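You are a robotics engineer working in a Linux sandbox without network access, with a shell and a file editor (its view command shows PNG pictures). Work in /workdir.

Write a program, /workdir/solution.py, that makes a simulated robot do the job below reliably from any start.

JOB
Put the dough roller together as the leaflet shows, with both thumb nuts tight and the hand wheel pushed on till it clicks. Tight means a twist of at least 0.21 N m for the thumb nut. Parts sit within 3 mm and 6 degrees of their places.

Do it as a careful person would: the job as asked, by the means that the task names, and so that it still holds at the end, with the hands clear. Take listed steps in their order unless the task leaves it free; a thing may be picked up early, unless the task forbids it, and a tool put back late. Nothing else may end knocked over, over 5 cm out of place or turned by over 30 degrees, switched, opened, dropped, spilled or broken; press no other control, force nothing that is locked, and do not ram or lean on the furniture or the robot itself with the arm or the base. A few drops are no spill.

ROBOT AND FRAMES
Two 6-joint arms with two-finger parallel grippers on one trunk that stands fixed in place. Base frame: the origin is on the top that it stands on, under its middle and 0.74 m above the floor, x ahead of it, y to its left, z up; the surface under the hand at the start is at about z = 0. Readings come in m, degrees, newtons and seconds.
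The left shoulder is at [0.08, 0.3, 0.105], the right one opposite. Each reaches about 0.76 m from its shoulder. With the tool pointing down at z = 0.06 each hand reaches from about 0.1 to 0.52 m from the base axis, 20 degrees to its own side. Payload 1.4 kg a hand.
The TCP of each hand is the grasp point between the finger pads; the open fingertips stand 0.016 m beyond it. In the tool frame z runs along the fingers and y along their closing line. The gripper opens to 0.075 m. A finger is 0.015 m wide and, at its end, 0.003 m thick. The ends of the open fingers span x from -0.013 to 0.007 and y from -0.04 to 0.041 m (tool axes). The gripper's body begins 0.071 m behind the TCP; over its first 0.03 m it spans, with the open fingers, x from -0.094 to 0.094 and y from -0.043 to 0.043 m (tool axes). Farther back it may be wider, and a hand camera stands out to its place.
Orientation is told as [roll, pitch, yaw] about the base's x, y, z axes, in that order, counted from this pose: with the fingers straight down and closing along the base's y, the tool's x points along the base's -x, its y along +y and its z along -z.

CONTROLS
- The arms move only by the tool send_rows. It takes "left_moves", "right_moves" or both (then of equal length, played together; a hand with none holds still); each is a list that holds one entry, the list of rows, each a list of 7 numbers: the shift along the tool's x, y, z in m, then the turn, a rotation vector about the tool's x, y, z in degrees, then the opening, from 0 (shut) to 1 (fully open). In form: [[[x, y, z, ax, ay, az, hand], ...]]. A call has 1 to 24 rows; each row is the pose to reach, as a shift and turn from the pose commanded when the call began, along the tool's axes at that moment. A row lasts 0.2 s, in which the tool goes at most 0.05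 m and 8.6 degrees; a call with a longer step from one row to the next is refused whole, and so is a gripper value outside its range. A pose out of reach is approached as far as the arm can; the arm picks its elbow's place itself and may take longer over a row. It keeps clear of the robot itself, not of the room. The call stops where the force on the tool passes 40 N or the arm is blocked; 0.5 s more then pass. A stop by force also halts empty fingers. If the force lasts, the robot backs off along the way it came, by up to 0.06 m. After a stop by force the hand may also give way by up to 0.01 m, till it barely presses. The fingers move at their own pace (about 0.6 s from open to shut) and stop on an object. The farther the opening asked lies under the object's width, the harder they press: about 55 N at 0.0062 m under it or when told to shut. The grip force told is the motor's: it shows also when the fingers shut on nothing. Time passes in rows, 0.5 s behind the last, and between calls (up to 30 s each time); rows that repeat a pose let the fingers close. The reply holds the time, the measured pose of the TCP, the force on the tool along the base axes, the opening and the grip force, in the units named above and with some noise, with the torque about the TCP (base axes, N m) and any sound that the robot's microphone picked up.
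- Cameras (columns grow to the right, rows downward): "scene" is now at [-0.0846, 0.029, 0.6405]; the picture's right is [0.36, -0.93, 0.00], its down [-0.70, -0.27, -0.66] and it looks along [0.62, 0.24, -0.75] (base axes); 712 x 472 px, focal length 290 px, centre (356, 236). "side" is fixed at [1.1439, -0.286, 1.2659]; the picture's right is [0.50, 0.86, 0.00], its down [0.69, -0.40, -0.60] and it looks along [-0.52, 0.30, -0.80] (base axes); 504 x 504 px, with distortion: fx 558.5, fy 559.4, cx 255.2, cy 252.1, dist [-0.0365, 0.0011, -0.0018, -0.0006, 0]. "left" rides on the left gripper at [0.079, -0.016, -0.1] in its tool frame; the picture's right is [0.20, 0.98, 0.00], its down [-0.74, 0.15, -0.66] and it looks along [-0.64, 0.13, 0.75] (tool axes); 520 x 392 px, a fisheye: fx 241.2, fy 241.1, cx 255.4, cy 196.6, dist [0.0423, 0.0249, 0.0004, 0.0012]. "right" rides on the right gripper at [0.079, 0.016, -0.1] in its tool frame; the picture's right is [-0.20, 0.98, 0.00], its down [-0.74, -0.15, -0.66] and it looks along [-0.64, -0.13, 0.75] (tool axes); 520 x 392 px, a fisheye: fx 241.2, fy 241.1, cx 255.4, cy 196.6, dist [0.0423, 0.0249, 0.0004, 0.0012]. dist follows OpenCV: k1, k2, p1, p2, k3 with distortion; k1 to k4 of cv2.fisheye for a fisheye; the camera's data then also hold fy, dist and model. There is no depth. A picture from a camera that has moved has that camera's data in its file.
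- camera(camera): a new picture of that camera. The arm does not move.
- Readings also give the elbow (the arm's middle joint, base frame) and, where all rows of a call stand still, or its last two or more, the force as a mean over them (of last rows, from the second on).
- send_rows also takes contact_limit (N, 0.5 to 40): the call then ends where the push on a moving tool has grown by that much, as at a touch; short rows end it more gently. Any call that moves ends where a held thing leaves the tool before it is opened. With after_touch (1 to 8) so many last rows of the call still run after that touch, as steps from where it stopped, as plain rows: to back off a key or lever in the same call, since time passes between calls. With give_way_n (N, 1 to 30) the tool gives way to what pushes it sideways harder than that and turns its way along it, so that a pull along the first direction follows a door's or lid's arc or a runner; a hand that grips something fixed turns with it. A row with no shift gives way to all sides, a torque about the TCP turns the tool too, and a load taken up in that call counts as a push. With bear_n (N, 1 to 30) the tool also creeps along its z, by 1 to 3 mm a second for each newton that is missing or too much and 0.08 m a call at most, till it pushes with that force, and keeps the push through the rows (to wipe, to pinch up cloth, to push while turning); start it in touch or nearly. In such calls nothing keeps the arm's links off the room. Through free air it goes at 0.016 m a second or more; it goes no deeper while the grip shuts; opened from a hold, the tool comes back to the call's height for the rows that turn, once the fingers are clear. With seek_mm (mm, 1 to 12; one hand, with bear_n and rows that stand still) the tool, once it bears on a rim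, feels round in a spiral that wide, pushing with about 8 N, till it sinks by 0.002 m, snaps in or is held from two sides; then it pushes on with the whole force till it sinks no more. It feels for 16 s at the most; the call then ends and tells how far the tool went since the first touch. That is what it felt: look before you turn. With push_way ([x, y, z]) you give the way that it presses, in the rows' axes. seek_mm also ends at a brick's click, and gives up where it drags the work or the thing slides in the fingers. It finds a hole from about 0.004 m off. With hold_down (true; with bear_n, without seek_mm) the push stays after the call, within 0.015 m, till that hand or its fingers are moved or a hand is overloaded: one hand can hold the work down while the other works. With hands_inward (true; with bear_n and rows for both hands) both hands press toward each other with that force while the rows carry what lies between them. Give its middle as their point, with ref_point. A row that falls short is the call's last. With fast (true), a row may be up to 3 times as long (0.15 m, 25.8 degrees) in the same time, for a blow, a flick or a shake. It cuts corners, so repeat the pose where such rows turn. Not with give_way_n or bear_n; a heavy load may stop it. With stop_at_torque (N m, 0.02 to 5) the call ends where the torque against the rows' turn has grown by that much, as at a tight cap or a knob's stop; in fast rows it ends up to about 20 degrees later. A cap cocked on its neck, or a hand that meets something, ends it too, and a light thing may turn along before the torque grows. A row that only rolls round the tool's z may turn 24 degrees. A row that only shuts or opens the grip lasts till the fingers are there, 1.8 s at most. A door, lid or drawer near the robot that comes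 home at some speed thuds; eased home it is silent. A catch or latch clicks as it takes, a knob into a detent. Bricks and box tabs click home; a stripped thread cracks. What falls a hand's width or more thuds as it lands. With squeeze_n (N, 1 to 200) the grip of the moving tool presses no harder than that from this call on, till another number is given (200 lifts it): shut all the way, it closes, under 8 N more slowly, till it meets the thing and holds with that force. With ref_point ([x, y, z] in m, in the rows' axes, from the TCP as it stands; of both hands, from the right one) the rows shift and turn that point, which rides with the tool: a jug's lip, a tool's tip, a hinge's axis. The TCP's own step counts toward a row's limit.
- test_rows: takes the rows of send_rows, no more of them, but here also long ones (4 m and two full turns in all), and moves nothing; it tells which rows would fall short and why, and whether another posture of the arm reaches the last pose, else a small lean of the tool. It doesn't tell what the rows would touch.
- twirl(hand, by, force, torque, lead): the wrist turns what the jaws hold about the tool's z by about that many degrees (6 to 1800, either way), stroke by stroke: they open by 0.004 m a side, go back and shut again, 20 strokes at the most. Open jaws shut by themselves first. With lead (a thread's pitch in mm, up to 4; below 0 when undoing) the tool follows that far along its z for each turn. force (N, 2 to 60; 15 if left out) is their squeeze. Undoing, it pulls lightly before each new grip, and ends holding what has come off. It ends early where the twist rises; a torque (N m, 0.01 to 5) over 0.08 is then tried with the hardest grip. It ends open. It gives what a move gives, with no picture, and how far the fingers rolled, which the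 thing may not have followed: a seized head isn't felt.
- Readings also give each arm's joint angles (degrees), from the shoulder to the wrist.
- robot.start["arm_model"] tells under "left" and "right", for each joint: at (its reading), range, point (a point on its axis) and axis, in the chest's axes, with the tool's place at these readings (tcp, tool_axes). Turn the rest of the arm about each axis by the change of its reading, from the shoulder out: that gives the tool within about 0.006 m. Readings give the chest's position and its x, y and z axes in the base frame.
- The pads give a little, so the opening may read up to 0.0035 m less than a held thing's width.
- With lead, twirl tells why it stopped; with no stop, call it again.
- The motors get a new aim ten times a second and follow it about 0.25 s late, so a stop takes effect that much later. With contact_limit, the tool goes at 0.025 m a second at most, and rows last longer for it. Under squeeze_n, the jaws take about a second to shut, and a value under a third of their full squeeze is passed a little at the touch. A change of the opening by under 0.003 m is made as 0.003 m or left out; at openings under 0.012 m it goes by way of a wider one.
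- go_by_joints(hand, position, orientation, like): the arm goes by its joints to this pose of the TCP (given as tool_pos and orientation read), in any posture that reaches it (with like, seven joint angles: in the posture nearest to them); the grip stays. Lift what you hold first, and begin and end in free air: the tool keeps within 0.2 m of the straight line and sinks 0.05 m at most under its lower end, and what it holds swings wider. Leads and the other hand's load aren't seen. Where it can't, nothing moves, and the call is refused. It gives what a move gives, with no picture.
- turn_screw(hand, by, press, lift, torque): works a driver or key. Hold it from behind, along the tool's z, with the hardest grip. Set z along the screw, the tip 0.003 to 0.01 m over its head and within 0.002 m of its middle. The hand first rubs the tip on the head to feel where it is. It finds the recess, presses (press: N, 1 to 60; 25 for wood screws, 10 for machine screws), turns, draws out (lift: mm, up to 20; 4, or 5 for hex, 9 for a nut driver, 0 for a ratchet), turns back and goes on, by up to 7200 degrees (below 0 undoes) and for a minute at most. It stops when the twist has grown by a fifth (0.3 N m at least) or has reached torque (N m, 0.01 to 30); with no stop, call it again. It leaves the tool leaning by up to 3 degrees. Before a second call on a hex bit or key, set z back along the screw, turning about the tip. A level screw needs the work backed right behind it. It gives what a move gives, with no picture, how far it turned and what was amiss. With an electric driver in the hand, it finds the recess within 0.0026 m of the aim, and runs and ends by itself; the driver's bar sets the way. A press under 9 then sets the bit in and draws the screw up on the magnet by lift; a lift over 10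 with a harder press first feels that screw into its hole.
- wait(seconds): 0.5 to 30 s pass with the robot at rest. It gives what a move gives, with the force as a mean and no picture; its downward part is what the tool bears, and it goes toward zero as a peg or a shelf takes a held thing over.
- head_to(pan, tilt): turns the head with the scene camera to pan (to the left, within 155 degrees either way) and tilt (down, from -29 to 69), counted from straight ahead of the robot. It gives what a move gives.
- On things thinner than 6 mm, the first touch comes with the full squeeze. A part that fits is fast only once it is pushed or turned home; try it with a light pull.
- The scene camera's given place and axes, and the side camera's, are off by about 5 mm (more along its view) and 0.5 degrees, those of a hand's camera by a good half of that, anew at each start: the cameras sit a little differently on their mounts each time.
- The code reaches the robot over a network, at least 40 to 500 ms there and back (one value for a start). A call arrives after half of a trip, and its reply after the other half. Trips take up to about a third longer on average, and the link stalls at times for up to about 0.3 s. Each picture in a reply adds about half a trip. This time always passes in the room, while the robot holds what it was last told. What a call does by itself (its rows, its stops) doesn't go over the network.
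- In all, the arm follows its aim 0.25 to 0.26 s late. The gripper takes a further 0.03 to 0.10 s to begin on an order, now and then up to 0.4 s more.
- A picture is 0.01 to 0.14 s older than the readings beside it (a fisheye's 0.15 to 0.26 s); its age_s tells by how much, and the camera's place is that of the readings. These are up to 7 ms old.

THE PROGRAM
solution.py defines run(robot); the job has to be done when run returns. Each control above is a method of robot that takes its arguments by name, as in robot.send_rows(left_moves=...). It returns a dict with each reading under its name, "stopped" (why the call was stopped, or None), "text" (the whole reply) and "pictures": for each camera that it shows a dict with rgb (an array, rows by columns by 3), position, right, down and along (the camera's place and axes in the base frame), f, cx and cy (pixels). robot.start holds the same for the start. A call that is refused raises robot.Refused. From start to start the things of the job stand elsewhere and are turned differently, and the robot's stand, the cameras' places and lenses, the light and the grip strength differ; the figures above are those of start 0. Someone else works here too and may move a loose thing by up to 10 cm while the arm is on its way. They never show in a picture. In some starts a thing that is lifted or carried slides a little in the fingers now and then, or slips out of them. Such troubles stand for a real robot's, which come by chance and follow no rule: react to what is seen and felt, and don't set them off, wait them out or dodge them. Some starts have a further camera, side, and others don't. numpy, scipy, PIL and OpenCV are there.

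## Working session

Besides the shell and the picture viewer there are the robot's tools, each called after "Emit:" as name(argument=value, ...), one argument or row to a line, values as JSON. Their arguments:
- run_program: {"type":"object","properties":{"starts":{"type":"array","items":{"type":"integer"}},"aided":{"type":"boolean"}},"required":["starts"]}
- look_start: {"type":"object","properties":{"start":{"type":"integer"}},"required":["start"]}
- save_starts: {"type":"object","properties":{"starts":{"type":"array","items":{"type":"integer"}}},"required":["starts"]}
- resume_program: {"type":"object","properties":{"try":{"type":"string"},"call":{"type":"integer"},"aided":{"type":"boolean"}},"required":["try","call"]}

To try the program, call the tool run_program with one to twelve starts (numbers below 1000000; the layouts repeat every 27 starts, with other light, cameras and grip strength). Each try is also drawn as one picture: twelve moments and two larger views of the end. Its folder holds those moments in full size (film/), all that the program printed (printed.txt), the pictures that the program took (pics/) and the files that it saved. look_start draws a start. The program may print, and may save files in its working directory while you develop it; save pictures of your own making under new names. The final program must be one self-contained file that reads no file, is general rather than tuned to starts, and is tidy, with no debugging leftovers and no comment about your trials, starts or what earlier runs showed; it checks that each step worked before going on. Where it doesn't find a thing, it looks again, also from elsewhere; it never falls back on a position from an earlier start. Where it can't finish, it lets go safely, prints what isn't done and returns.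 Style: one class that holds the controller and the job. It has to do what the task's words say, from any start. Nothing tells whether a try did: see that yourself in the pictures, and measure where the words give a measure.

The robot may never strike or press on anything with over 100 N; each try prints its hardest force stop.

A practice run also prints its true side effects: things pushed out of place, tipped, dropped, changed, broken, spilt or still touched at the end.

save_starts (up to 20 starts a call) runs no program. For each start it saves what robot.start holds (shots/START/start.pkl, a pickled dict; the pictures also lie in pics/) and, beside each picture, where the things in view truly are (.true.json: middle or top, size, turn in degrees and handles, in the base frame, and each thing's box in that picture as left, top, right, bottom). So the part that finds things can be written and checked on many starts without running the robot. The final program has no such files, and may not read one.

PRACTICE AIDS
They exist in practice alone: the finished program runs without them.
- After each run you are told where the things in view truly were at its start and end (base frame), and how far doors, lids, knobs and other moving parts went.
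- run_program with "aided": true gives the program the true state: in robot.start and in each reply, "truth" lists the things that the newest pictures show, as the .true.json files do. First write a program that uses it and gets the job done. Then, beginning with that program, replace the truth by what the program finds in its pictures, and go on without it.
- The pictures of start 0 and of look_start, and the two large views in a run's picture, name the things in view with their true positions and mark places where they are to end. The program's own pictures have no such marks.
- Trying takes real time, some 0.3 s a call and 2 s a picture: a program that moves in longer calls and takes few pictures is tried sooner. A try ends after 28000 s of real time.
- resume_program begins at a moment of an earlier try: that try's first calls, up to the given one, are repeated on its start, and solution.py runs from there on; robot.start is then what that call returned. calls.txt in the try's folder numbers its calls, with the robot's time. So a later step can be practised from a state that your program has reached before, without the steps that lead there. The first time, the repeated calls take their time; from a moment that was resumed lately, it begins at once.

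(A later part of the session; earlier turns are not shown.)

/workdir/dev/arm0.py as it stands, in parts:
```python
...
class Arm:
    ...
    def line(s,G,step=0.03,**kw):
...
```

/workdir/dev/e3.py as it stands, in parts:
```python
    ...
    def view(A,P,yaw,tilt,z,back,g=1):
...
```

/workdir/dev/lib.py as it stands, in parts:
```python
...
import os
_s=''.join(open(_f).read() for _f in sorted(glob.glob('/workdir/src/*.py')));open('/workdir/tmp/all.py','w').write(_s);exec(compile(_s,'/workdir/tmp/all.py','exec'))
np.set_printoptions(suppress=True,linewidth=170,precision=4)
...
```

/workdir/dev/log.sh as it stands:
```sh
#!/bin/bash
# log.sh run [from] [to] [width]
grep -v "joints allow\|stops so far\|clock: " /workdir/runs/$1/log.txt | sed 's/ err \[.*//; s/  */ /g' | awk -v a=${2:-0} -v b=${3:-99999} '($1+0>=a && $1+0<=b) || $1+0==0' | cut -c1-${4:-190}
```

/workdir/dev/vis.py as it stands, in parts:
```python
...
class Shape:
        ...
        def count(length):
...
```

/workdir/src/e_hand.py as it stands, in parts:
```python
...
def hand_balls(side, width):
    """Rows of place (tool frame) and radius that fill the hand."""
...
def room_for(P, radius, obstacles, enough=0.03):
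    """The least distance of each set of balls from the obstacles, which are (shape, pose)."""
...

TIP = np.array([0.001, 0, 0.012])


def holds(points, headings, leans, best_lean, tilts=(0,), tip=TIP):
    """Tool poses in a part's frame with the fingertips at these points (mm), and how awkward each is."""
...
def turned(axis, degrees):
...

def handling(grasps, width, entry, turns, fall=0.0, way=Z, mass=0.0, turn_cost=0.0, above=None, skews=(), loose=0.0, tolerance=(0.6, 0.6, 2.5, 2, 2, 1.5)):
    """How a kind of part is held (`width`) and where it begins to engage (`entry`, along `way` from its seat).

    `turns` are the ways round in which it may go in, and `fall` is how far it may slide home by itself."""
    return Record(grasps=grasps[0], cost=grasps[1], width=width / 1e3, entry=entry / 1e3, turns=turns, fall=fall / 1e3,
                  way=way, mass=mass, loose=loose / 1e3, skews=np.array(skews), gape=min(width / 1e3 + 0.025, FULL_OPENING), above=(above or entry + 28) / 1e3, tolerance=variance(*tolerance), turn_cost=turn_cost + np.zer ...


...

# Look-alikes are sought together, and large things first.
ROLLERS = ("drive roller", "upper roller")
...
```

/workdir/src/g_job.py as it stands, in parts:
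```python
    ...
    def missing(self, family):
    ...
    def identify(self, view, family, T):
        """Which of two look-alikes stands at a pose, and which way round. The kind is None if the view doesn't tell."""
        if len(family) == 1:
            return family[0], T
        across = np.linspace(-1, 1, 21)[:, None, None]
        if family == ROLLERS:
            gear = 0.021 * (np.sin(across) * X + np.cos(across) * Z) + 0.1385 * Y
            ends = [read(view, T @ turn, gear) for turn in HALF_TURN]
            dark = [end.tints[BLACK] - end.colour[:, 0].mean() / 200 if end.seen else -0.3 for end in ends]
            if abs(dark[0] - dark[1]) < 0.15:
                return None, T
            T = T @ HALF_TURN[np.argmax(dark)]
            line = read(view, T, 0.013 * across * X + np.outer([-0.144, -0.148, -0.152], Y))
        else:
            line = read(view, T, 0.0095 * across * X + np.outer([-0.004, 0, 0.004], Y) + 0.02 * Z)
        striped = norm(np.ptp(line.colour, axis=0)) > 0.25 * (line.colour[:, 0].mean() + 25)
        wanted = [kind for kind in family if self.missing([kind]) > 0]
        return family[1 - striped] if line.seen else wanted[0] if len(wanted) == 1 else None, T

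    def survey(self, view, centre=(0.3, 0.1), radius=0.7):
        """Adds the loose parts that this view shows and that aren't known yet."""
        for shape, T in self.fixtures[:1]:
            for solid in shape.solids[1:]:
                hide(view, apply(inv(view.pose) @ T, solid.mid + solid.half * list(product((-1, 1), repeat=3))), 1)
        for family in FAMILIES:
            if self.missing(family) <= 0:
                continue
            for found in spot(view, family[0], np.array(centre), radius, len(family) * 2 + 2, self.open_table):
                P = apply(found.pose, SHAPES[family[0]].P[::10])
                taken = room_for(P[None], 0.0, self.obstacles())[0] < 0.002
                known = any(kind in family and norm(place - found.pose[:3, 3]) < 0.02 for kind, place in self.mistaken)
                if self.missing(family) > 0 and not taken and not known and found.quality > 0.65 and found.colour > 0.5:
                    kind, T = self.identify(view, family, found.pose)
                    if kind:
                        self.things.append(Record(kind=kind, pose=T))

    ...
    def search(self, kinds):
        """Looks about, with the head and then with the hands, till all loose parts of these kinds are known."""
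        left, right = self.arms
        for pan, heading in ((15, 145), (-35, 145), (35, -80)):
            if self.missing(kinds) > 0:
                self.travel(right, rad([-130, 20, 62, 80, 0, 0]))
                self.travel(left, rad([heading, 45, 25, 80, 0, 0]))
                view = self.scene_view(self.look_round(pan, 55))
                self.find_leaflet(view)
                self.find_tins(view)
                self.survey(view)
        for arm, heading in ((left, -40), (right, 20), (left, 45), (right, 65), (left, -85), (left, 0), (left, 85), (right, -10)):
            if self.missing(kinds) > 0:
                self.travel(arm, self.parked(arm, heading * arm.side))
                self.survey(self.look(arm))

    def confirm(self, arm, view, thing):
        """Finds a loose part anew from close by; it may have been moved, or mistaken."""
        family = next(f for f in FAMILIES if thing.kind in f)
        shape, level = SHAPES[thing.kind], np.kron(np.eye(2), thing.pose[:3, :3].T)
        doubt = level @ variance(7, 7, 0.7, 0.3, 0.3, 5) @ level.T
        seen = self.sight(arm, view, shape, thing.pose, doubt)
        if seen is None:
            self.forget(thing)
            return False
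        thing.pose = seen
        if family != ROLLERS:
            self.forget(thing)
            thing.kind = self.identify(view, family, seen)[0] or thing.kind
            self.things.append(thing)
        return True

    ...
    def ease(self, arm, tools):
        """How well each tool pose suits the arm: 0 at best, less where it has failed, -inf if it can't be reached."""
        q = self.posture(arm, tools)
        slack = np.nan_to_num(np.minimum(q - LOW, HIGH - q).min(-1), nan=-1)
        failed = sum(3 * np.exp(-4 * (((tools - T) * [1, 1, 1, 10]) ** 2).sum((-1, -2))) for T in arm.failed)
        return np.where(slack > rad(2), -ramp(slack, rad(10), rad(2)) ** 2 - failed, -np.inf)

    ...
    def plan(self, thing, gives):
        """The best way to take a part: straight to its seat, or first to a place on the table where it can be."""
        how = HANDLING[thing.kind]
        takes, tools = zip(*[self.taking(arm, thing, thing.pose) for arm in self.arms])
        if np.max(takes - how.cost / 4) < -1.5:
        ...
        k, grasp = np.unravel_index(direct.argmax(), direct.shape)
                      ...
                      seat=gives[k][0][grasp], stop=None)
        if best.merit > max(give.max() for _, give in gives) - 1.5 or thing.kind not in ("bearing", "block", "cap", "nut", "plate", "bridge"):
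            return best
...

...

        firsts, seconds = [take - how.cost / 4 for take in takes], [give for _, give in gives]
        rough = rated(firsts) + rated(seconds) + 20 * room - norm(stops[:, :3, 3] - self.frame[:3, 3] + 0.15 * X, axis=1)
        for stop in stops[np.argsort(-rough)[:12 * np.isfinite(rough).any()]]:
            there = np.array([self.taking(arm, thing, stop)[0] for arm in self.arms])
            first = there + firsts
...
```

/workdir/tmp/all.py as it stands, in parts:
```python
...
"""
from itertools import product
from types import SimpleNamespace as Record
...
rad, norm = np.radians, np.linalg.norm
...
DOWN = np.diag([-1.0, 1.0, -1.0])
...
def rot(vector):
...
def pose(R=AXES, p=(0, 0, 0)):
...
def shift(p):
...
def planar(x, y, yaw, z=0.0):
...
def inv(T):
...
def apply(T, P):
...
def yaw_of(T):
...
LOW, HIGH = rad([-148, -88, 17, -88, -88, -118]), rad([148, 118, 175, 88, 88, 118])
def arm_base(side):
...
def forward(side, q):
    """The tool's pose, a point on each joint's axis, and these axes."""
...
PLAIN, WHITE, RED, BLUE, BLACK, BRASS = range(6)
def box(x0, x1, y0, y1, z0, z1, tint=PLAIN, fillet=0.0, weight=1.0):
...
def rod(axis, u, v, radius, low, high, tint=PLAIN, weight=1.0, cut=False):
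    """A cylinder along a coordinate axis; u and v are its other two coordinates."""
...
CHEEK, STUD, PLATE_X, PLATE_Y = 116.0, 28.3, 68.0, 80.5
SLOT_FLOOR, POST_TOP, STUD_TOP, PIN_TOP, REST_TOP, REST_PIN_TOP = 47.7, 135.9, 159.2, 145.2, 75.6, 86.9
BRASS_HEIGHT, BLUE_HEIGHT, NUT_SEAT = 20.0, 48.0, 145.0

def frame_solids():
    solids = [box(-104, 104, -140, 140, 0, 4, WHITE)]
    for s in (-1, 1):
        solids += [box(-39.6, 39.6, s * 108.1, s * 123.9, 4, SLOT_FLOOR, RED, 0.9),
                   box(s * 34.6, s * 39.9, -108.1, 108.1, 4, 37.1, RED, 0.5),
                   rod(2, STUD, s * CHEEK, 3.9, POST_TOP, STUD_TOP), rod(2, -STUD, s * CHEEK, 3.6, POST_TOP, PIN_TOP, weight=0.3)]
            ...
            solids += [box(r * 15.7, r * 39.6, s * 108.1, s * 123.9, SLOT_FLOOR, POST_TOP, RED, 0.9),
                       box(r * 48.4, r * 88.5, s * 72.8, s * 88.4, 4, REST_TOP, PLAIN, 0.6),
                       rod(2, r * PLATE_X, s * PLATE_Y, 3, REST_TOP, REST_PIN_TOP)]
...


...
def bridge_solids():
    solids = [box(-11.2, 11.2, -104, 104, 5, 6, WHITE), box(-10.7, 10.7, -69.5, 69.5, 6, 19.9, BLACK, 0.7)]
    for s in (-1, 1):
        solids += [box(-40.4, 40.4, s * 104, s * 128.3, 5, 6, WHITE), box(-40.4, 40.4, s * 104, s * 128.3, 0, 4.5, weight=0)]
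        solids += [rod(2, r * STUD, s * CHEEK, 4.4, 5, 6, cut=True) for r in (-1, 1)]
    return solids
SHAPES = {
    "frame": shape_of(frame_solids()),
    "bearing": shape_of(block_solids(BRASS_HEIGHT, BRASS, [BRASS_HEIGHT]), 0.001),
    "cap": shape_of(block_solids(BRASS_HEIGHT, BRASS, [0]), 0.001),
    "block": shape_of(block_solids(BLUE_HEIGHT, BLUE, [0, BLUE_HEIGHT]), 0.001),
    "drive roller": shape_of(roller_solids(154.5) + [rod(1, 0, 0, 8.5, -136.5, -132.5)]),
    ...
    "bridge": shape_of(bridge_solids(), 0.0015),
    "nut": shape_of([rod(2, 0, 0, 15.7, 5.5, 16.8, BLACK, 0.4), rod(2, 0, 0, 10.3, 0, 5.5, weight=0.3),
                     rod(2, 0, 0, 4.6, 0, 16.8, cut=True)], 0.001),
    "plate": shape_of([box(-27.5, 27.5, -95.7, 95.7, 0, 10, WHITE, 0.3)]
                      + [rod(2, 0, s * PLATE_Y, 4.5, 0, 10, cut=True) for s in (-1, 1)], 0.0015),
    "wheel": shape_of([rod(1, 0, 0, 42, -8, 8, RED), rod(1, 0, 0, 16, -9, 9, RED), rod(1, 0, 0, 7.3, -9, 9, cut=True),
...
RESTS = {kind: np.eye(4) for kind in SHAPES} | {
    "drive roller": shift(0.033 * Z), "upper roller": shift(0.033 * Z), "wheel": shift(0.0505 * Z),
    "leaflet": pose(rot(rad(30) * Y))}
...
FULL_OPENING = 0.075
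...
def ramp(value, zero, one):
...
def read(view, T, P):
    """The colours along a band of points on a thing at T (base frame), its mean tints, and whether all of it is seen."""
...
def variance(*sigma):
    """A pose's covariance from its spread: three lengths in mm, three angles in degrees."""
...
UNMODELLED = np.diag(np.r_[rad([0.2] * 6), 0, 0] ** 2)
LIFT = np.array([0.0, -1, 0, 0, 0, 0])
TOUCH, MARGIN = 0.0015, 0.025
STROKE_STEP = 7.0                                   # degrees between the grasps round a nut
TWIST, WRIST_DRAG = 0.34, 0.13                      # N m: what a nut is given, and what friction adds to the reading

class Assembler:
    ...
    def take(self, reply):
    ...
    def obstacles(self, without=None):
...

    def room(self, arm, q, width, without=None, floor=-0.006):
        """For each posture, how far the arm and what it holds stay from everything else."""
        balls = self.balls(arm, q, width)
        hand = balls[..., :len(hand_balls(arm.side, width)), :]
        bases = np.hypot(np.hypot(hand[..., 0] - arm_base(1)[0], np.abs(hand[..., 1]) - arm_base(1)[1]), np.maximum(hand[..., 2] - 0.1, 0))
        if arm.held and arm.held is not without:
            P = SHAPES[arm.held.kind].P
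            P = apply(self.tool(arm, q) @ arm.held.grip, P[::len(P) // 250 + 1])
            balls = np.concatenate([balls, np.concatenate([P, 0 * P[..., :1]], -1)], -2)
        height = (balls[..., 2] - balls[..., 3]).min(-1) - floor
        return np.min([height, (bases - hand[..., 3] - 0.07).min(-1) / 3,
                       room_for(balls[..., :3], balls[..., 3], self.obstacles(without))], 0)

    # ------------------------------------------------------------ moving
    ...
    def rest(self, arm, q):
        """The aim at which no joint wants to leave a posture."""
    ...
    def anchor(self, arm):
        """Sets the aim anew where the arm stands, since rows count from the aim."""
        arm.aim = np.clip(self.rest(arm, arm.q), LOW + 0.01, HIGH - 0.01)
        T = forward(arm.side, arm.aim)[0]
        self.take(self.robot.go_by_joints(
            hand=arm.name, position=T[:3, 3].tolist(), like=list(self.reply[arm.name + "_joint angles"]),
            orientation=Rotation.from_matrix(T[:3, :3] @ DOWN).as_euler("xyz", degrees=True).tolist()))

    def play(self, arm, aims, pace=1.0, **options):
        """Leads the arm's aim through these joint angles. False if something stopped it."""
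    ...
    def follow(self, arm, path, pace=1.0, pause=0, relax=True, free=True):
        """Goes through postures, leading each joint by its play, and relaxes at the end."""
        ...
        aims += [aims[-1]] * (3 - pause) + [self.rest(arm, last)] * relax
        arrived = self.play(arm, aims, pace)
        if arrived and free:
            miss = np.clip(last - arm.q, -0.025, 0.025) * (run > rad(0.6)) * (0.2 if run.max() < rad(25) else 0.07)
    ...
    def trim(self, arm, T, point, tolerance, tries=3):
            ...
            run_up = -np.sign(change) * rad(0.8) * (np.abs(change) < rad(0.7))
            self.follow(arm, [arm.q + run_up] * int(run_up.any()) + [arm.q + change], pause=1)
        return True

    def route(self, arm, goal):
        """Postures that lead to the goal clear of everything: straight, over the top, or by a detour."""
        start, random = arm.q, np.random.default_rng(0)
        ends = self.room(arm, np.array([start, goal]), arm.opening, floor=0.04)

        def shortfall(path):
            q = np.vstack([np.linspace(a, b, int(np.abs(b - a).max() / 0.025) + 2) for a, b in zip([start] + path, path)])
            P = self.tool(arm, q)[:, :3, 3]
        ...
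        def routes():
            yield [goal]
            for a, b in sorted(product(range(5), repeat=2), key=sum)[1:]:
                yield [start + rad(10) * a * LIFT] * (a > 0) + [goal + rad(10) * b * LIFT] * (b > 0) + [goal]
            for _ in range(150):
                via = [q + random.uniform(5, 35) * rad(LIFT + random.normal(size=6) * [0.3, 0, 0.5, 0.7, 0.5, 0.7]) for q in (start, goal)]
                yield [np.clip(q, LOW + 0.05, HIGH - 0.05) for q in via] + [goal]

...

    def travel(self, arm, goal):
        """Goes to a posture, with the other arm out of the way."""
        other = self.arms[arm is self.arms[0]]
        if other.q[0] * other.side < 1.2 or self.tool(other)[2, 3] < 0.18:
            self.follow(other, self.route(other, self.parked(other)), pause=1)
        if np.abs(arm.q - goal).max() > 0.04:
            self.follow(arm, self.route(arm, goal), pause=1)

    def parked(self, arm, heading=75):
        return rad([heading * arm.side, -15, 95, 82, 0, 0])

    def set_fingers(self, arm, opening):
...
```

View /workdir/tmp/m.png

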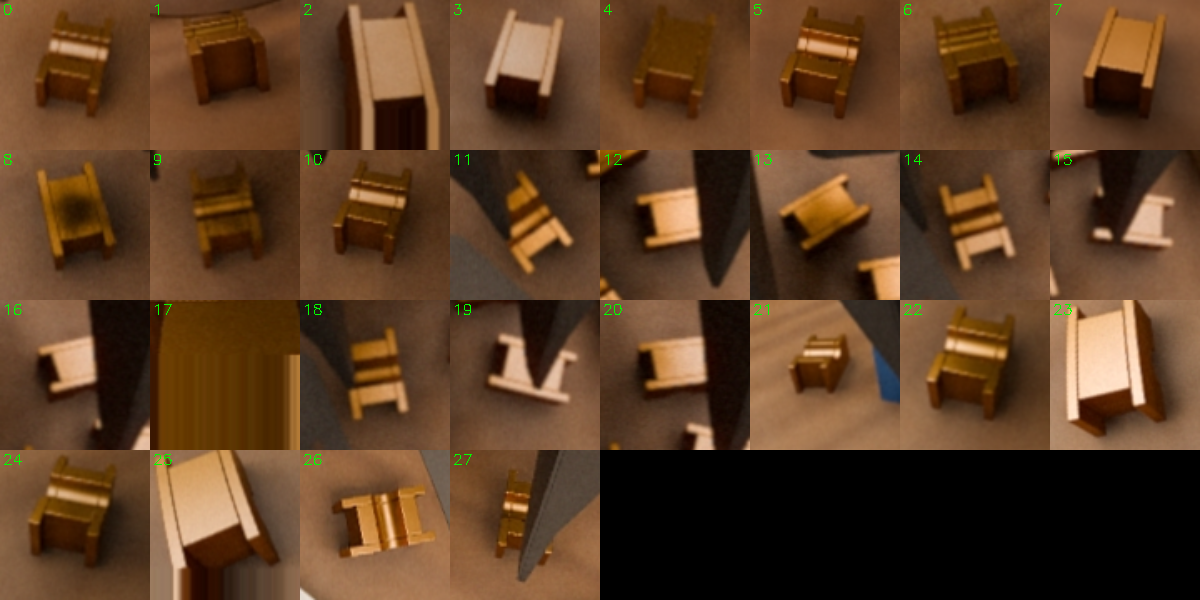

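```bash
cd /workdir; cp -r src tmp/src_025; cat > dev/ed.py <<'E'
def sub(f,a,b,n=1):
    p='/workdir/'+f if '/' in f else __import__('glob').glob('/workdir/src/'+f+'_*.py')[0]
    s=open(p).read();assert s.count(a)==n,(f,s.count(a),a[:80]);open(p,'w').write(s.replace(a,b))
def method(f,name,new):
    import re
    p=__import__('glob').glob('/workdir/src/'+f+'_*.py')[0];s=open(p).read()
    m=re.search(r'^    def %s\(.*?(?=^    def |^    # ---|^def |\Z)'%name,s,re.S|re.M);assert m,name
    tail=m[0][len(m[0].rstrip('\n')):]
    open(p,'w').write(s[:m.start()]+(new.strip('\n')+tail if new.strip() else '')+s[m.end():])
E
cat > tmp/e1.py <<'E'
exec(open('dev/ed.py').read())
# ---- models
sub('c','= 47.7, 135.9, 159.2, 145.2, 75.6, 86.9','= 49.9, 138.1, 161.4, 147.4, 77.8, 89.1')
sub('c','20.0, 48.0, 145.0','20.0, 48.0, 146.2')
sub('c','-140, 140, 0, 4, WHITE','-140, 140, 2, 6.2, WHITE')
sub('c','s * 123.9, 4, SLOT_FLOOR','s * 123.9, 6.2, SLOT_FLOOR')
sub('c','108.1, 4, 37.1, RED','108.1, 6.2, 39.3, RED')
sub('c','s * 88.4, 4, REST_TOP','s * 88.4, 6.2, REST_TOP')
sub('c','-104, 104, 5, 6, WHITE), box(-10.7, 10.7, -69.5, 69.5, 6, 19.9,','-104, 104, 7, 8, WHITE), box(-10.7, 10.7, -69.5, 69.5, 8, 21.9,')
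sub('c','s * 128.3, 5, 6, WHITE), box(-40.4, 40.4, s * 104, s * 128.3, 0, 4.5,','s * 128.3, 7, 8, WHITE), box(-40.4, 40.4, s * 104, s * 128.3, 0, 6.5,')
sub('c','4.4, 5, 6, cut','4.4, 7, 8, cut')
sub('c','15.7, 5.5, 16.8, BLACK, 0.4), rod(2, 0, 0, 10.3, 0, 5.5,','15.7, 6.7, 18, BLACK, 0.4), rod(2, 0, 0, 10.3, 0, 6.7,')
sub('c','4.6, 0, 16.8,','4.6, 0, 18,')
sub('c','95.7, 0, 10, WHITE','95.7, 0, 12, WHITE');sub('c','4.5, 0, 10, cut','4.5, 0, 12, cut')
sub('c','shift(0.033 * Z), "upper roller": shift(0.033 * Z), "wheel": shift(0.0505 * Z)','shift(0.034 * Z), "upper roller": shift(0.034 * Z), "wheel": shift(0.052 * Z)')
# ---- handling
s=open('src/e_hand.py').read();a=s.index('def handling(');b=s.index('# Look-alikes')
s=s[:a]+'''def handling(grasps, width, entry, turns, above=None, fall=0, loose=0, span=0, way=Z, mass=0.0, turn_cost=0.0,
             skews=(0,), tilts=(0,), tolerance=(0.6, 0.6, 2.5, 2, 2, 1.5)):
    """How a kind of part is held (`width`) and where it begins to engage (`entry`, along `way` from its seat).

    `turns` are the ways round in which it may go in, `fall` is how far it may slide home by itself, and `loose`
    how far from home it then stays. It engages `span` to either side of its middle. In a tight place the fingers
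    may come askew or tilted, since they right the part as they close."""
    return Record(grasps=grasps[0], cost=grasps[1], width=width / 1e3, entry=entry / 1e3, above=(above or entry + 28) / 1e3,
                  fall=fall / 1e3, loose=loose / 1e3, ends=np.outer([-span, span], Y) / 1e3, way=way, mass=mass, turns=turns,
                  turn_cost=turn_cost + np.zeros(len(turns)), skews=list(product(skews, tilts)), tolerance=variance(*tolerance))


LEANS, HALF_TURN = range(-45, 51, 5), turned(Z, [0, 180])
NUT_RIM = (0, 0, 12)
LOWER_AXIS = SLOT_FLOOR + BRASS_HEIGHT
UPPER_AXIS = LOWER_AXIS + BLUE_HEIGHT
BLOCK = dict(width=25.4, turns=HALF_TURN, skews=(0, 15, -15, 30, -30), tilts=(0, 20, -20))
ROLLER = dict(grasps=holds([(0, 0, 0)], (-90, 90), LEANS, -15, range(-30, 31, 10), 0 * TIP), width=44, entry=9, span=CHEEK,
              mass=0.68, turns=turned(Y, range(-40, 41, 10)), turn_cost=(np.arange(-40, 41, 10) / 35) ** 2,
              tolerance=(0.8, 0.8, 2.5, 0.7, 6, 0.5))
HANDLING = {
    "bearing": handling(holds([(0, 0, 11)], (0, 180), LEANS, 10), entry=POST_TOP - SLOT_FLOOR, fall=45, mass=0.08, **BLOCK),
    "block": handling(holds([(0, 0, 30)], (0, 180), LEANS, 10), entry=POST_TOP - LOWER_AXIS, fall=20, mass=0.04, **BLOCK),
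    "cap": handling(holds([(0, 0, 16)], (0, 180), LEANS, 10), entry=POST_TOP - UPPER_AXIS, fall=15, mass=0.08, **BLOCK),
    "drive roller": handling(above=POST_TOP - LOWER_AXIS + 20, **ROLLER),
    "upper roller": handling(above=POST_TOP - UPPER_AXIS + 25, **ROLLER),
    "bridge": handling(holds([(0, y, 13) for y in (0, 25, -25, 55, -55)], (-90, 90), LEANS, -15), 22, STUD_TOP - POST_TOP,
                       (turned(Y, [0, -4, -8])[:, None] @ HALF_TURN).reshape(-1, 4, 4), fall=6, span=CHEEK, mass=0.2,
                       turn_cost=np.repeat([0, 1.5, 4], 2), skews=(0, 15, -15, 30, -30), tolerance=(0.4, 0.4, 2, 0.7, 2, 0.2)),
    "nut": handling(holds([NUT_RIM], range(0, 360, 20), range(0, 51, 5), 20), 31, STUD_TOP - NUT_SEAT,
                    turned(Z, range(0, 360, 20)), loose=7.5),
    "plate": handling(holds([(0, y, 6) for y in (0, 20, -20, 45, -45, 70, -70)], (-90, 90), LEANS, -15), 55,
                      REST_PIN_TOP - REST_TOP, HALF_TURN, above=29, fall=6, span=PLATE_Y, skews=(0, 8, -8, 15, -15),
                      tolerance=(0.5, 0.5, 2, 1, 2, 0.3)),
    "wheel": handling(holds([(-29, 0, 5)], (0,), range(10, 61, 5), 25), 16, 18, turned(Y, range(-30, 31, 10)), way=-Y, loose=8),
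}

'''+s[b:]
open('src/e_hand.py','w').write(s)
sub('e','''TIP = np.array([0.001, 0, 0.012])
''','''def room_at_bases(P, radius):
    """The least distance of each set of balls from the space that the robot keeps free round its arms' feet."""
    P = np.abs(np.stack([P[..., 0], np.abs(P[..., 1]), P[..., 2]], -1) - arm_base(1))
    foot, column = (norm(np.maximum(P - core, 0), axis=-1) for core in ([0.017, 0.091, 0.039], [0, 0, 0.13]))
    return (np.minimum(foot - 0.032, column - 0.066) - radius).min(-1)


TIP = np.array([0.001, 0, 0.012])
''')
# ---- control
sub('f','LIFT = np.array([0.0, -1, 0, 0, 0, 0])\nTOUCH, MARGIN = 0.0015, 0.025','LIFT, UNFOLD = np.array([0.0, -1, 0, 0, 0, 0]), np.array([0.0, 0, -1, 0, 0, 0])\nTOUCH, MARGIN, HOVER = 0.0015, 0.025, 0.045')
sub('f','TWIST, WRIST_DRAG = 0.34, 0.13 ','TWIST, WRIST_DRAG = 0.45, 0.25 ')
method('f','room','''
    def room(self, arm, q, width, without=None, floor=-0.006):
        """For each posture, how far the arm and what it holds stay from everything else."""
        balls, hand = self.balls(arm, q, width), hand_balls(arm.side, width)
        if arm.held and arm.held is not without:
            P = SHAPES[arm.held.kind].P
            P = apply(self.tool(arm, q) @ arm.held.grip, P[::len(P) // 250 + 1])
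            balls = np.concatenate([balls, np.concatenate([P, 0 * P[..., :1]], -1)], -2)
        T, points, axes = forward(arm.side, q)
        wrist_out = ((points[..., 4, :] - points[..., 0, :]) * np.cross(axes[..., 1, :], Z)).sum(-1) - 0.06
        return np.min([(balls[..., 2] - balls[..., 3]).min(-1) - floor, wrist_out, room_at_bases(apply(T, hand[:, :3]), hand[:, 3]),
                       room_for(balls[..., :3], balls[..., 3], self.obstacles(without))], 0)
''')
sub('f','''            for a, b in sorted(product(range(5), repeat=2), key=sum)[1:]:
                yield [start + rad(10) * a * LIFT] * (a > 0) + [goal + rad(10) * b * LIFT] * (b > 0) + [goal]
            for _ in range(150):
                via = [q + random.uniform(5, 35) * rad(LIFT + random.normal(size=6) * [0.3, 0, 0.5, 0.7, 0.5, 0.7]) for q in (start, goal)]
''','''            for lifts in sorted(product(range(5), repeat=2), key=sum)[1:]:
                yield [q + rad(10) * lift * up for (q, up), lift in zip(ups, lifts) if lift] + [goal]
            for _ in range(150):
                via = [q + random.uniform(5, 35) * rad(up + random.normal(size=6) * [0.3, 0.2, 0.5, 0.7, 0.5, 0.7]) for q, up in ups]
''')
sub('f','''arm.opening, floor=0.04)

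        def shortfall''','''arm.opening, floor=0.04)
        ups = [(q, LIFT if q[1] > 0.15 or q[2] < 1.1 else UNFOLD) for q in (start, goal)]

        def shortfall''')
method('f','travel','''
    def travel(self, arm, goal):
        """Goes to a posture, with the other arm out of the way. False if it doesn't get there."""
        other = self.arms[arm is self.arms[0]]
        if other.q[0] * other.side < 1.2 or self.tool(other)[2, 3] < 0.18:
            self.follow(other, self.route(other, self.parked(other)), pause=1)
        for _ in range(2):
            if np.abs(arm.q - goal).max() > 0.06:
                self.follow(arm, self.route(arm, np.clip(goal, LOW, HIGH)), pause=1)
        return np.abs(arm.q - goal).max() < 0.15
''')
sub('f','''        self.take(self.robot.go_by_joints(
            hand=arm.name, position=T[:3, 3].tolist(), like=list(self.reply[arm.name + "_joint angles"]),
            orientation=Rotation.from_matrix(T[:3, :3] @ DOWN).as_euler("xyz", degrees=True).tolist()))
''','')
sub('f','''        """Sets the aim anew where the arm stands, since rows count from the aim."""
        arm.aim = np.clip(self.rest(arm, arm.q), LOW + 0.01, HIGH - 0.01)
        T = forward(arm.side, arm.aim)[0]
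''','''        """Sets the aim anew where the arm stands, or just above if that is refused, since rows count from the aim."""
        for lift in np.arange(0, 0.2, 0.02):
            arm.aim = np.clip(self.rest(arm, arm.q) + lift * (LIFT + UNFOLD), LOW + 0.01, HIGH - 0.01)
            T = forward(arm.side, arm.aim)[0]
            with suppress(self.robot.Refused):
                return self.take(self.robot.go_by_joints(
                    hand=arm.name, position=T[:3, 3].tolist(), like=list(self.reply[arm.name + "_joint angles"]),
                    orientation=Rotation.from_matrix(T[:3, :3] @ DOWN).as_euler("xyz", degrees=True).tolist()))
        raise RuntimeError(f"the {arm.name} arm is stuck")
''')
sub('a','from itertools import product','from contextlib import suppress\nfrom itertools import product')
sub('f','''            self.follow(arm, [arm.q + run_up] * int(run_up.any()) + [arm.q + change], pause=1)
''','''            if not self.follow(arm, [arm.q + run_up] * int(run_up.any()) + [arm.q + change], pause=1):
                break
''')
sub('f','''        arrived = self.play(arm, aims, pace)
''','''        arm.doubt = arm.doubt + UNMODELLED * min(4 * norm(last - arm.q) ** 2, 4)
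        arrived = self.play(arm, aims, pace)
''')
# ---- finding
sub('g','''        striped = norm(np.ptp(line.colour, axis=0)) > 0.25 * (line.colour[:, 0].mean() + 25)
''','''        colour, close = line.colour / (line.colour[:, 0].mean() + 25), norm((T - view.pose)[:3, 3]) < 0.25 and family != ROLLERS
        striped = norm(np.ptp(colour, axis=0)) > 0.25 and norm(np.diff(colour, 2, axis=0), axis=1).max() > 0.08 * close
''')
sub('g','''self.things.append(Record(kind=kind, pose=T))''','''T = planar(*T[:2, 3], yaw_of(T)) @ RESTS[kind]
                        self.things.append(Record(kind=kind, pose=T, home=T, sure=False))''')
sub('g','''            thing.kind = self.identify(view, family, seen)[0] or thing.kind
''','''            thing.kind, thing.sure = self.identify(view, family, seen)[0] or thing.kind, True
''')
sub('g','''        for pan, heading in ((15, 145), (-35, 145), (35, -80)):
            if self.missing(kinds) > 0:''','''        for pan, heading in ((-35, 145), (15, 145), (35, -80)):
            if self.missing(kinds) > 0:''')
# ---- planning
sub('g','-ramp(slack, rad(10), rad(2)) ** 2 - failed','-1.5 * ramp(slack, rad(11), rad(2)) ** 2 - failed')
method('g','taking','''
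    def taking(self, arm, thing, T, skews=((0, 0),)):
        """For each grasp of a part that stands at T: its merit, the tool's pose in the part's frame, and the opening."""
        how, ways = HANDLING[thing.kind], []
        tips = shift(apply(how.grasps, TIP[None])[:, 0])
        for skew, tilt in skews:
            tools = tips @ pose(rot(rad(skew) * Z) @ rot(rad(tilt) * X)) @ inv(tips) @ how.grasps
            gape = min(how.width + 0.016 + 0.0004 * abs(skew), FULL_OPENING)
            merit = sum(self.merit(arm, shift(rise * Z) @ T @ tools, gape, thing) for rise in (0, HOVER)) / 2
            ways.append((merit - np.hypot(skew, 1.5 * tilt) / 15, tools, gape))
        merit, tools, gapes = map(np.array, zip(*ways))
        return Record(merit=merit.max(0), tools=tools[merit.argmax(0), np.arange(len(tips))], gapes=gapes[merit.argmax(0)])
''')
s=open('src/g_job.py').read();a=s.index('        takes, tools = zip(*[self.taking(arm, thing, thing.pose) for');b=s.index('        if best.merit > max(give')
s=s[:a]+'''        takes = [self.taking(arm, thing, thing.pose) for arm in self.arms]
        if max((take.merit - how.cost / 4).max() for take in takes) < -1.5:
            takes = [self.taking(arm, thing, thing.pose, how.skews) for arm in self.arms]

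        def choose(merits, bonus=0.0, stop=None):
            k, n = np.unravel_index(np.argmax(merits), np.shape(merits))
            return Record(merit=np.max(merits) + bonus, arm=self.arms[k], thing=thing, grasp=how.grasps[n],
                          tool=takes[k].tools[n], gape=takes[k].gapes[n], seat=gives[k][0][n], stop=stop)

        best = choose([take.merit + give for take, (_, give) in zip(takes, gives)])
'''+s[b:]
a=s.index('            there = np.array([self.taking(arm, thing, stop)[0]')
s=s[:a]+'''            there = np.array([self.taking(arm, thing, stop).merit for arm in self.arms])
            plan = choose(there + firsts, (there + seconds).max() - 1.5, stop)
            best = plan if plan.merit > best.merit + 0.1 else best
        return best
'''
s=s.replace('[take - how.cost / 4 for take in takes]','[take.merit - how.cost / 4 for take in takes]')
open('src/g_job.py','w').write(s)
E
python3 tmp/e1.py; grep -n "wheel" runs/025_start3/log.txt | cut -c1-200; dev/log.sh 025_start3 | grep "let_down\|press" | tail -12;  python3 tmp/u15.py 19 26 1 2 25
```

```text
1:   0 only ['bearing', 'drive', 'wheel']
10:   9   known drive(351,403) upper(349,482) wheel(497,-126) plate(400,-31) plate(445,-306) bridg(333,697) block(186,41) block(645,72) cap(249,-108) beari(194,109) beari(544,-214) cap(370,-130) nut(2
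12:  11   known drive(351,403) upper(349,482) wheel(497,-126) plate(400,-31) plate(445,-306) bridg(333,697) block(186,41) block(645,72) cap(249,-108) beari(194,109) beari(544,-214) cap(370,-130) nut(2
44:  36     known drive(351,403) upper(349,482) wheel(497,-126) plate(400,-31) plate(445,-306) bridg(333,697) block(186,41) block(645,72) cap(249,-108) cap(370,-130) nut(259,-202) nut(239,22) beari(53
99:  84 ===== wheel [   0.  -147.    67.7] clock 175.0 real 299
100:  84   pick right wheel at [ 497.42 -126.33   47.27] yaw 19 merit -3.54 z [ 0.82  0.   -0.57] stop None
103:  87     sight right wheel q 0.66 n 241 [-1.25 -1.56  1.53 -0.03 -0.23 -0.9 ] err [ 0.58  0.98 -0.12  0.23 -1.93 -3.  ] [11.04 -0.69]
127: 114   inspect wheel q [0.71 0.28 0.18 0.23] n 206 [-0.15 -0.48 -0.24  0.53  0.06 -1.18]
 24 let_down from [-0.49 0.08 91.96 0.02 -1. 0.08]
 27 let_down True at [-0.1 0.69 19.72 -0.1 0.24 -0.07] F [4. 0. 2.] w 25.2
 53 let_down from [-0.62 -1.08 94.26 0.08 1.98 -0.51]
 56 let_down True at [ 0.49 -0.73 7.65 -0.65 0.02 -0.21] F [1. 2. 2.] w 25.2
 77 let_down from [ 0.74 -0.25 15.54 -0.38 -1.49 -0.07]
 79 let_down True at [-0.22 -0.56 -0.24 -0.23 1.26 -0.15] F [-5. 1. -6.] w 43.7
 106 let_down from [ 1.92 -25. -3.21 0.54 1. 0.37]
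 109 let_down True at [-0.16 -0.56 0.48 -0.66 -0.14 -0.3 ] F [-0. -3. -3.] w 15.9
 127 press [-0.76 7.96 -0.01] moved [ 0.3 -0.19 0.1 0. 0. -0. ] False
 129 press [-1.14 11.95 -0.02] moved [ 0.1 0.2 0.3 -0. -0. 0. ] False
 131 press [-1.52 15.93 -0.03] moved [-0.1 0. 0.2 -0. -0. 0. ] False
 133 press [-1.9 19.91 -0.04] moved [-0.11 1.19 0.32 0.11 0.01 -0.1 ] TrueTraceback (most recent call last):
  File "/workdir/tmp/u15.py", line 23, in <module>
    if not np.isfinite(p.merit): txt+='!!!(give%.1f take%.1f)'%(max(g.max() for _,g in gives),max(A.taking(a,p.thing,p.thing.pose)[0].max() for a in A.arms))
                                                                                              ~~~^^^^^^^^^^^^^^^^^^^^^^^^^^^^^^^^^^^^^^^^^^^^^^^^^^^^^^^^^^^
  File "/workdir/tmp/u15.py", line 23, in <genexpr>
    if not np.isfinite(p.merit): txt+='!!!(give%.1f take%.1f)'%(max(g.max() for _,g in gives),max(A.taking(a,p.thing,p.thing.pose)[0].max() for a in A.arms))
                                                                                                  ~~~~~~~~~~~~~~~~~~~~~~~~~~~~~~~~^^^
TypeError: 'types.SimpleNamespace' object is not subscriptable
```

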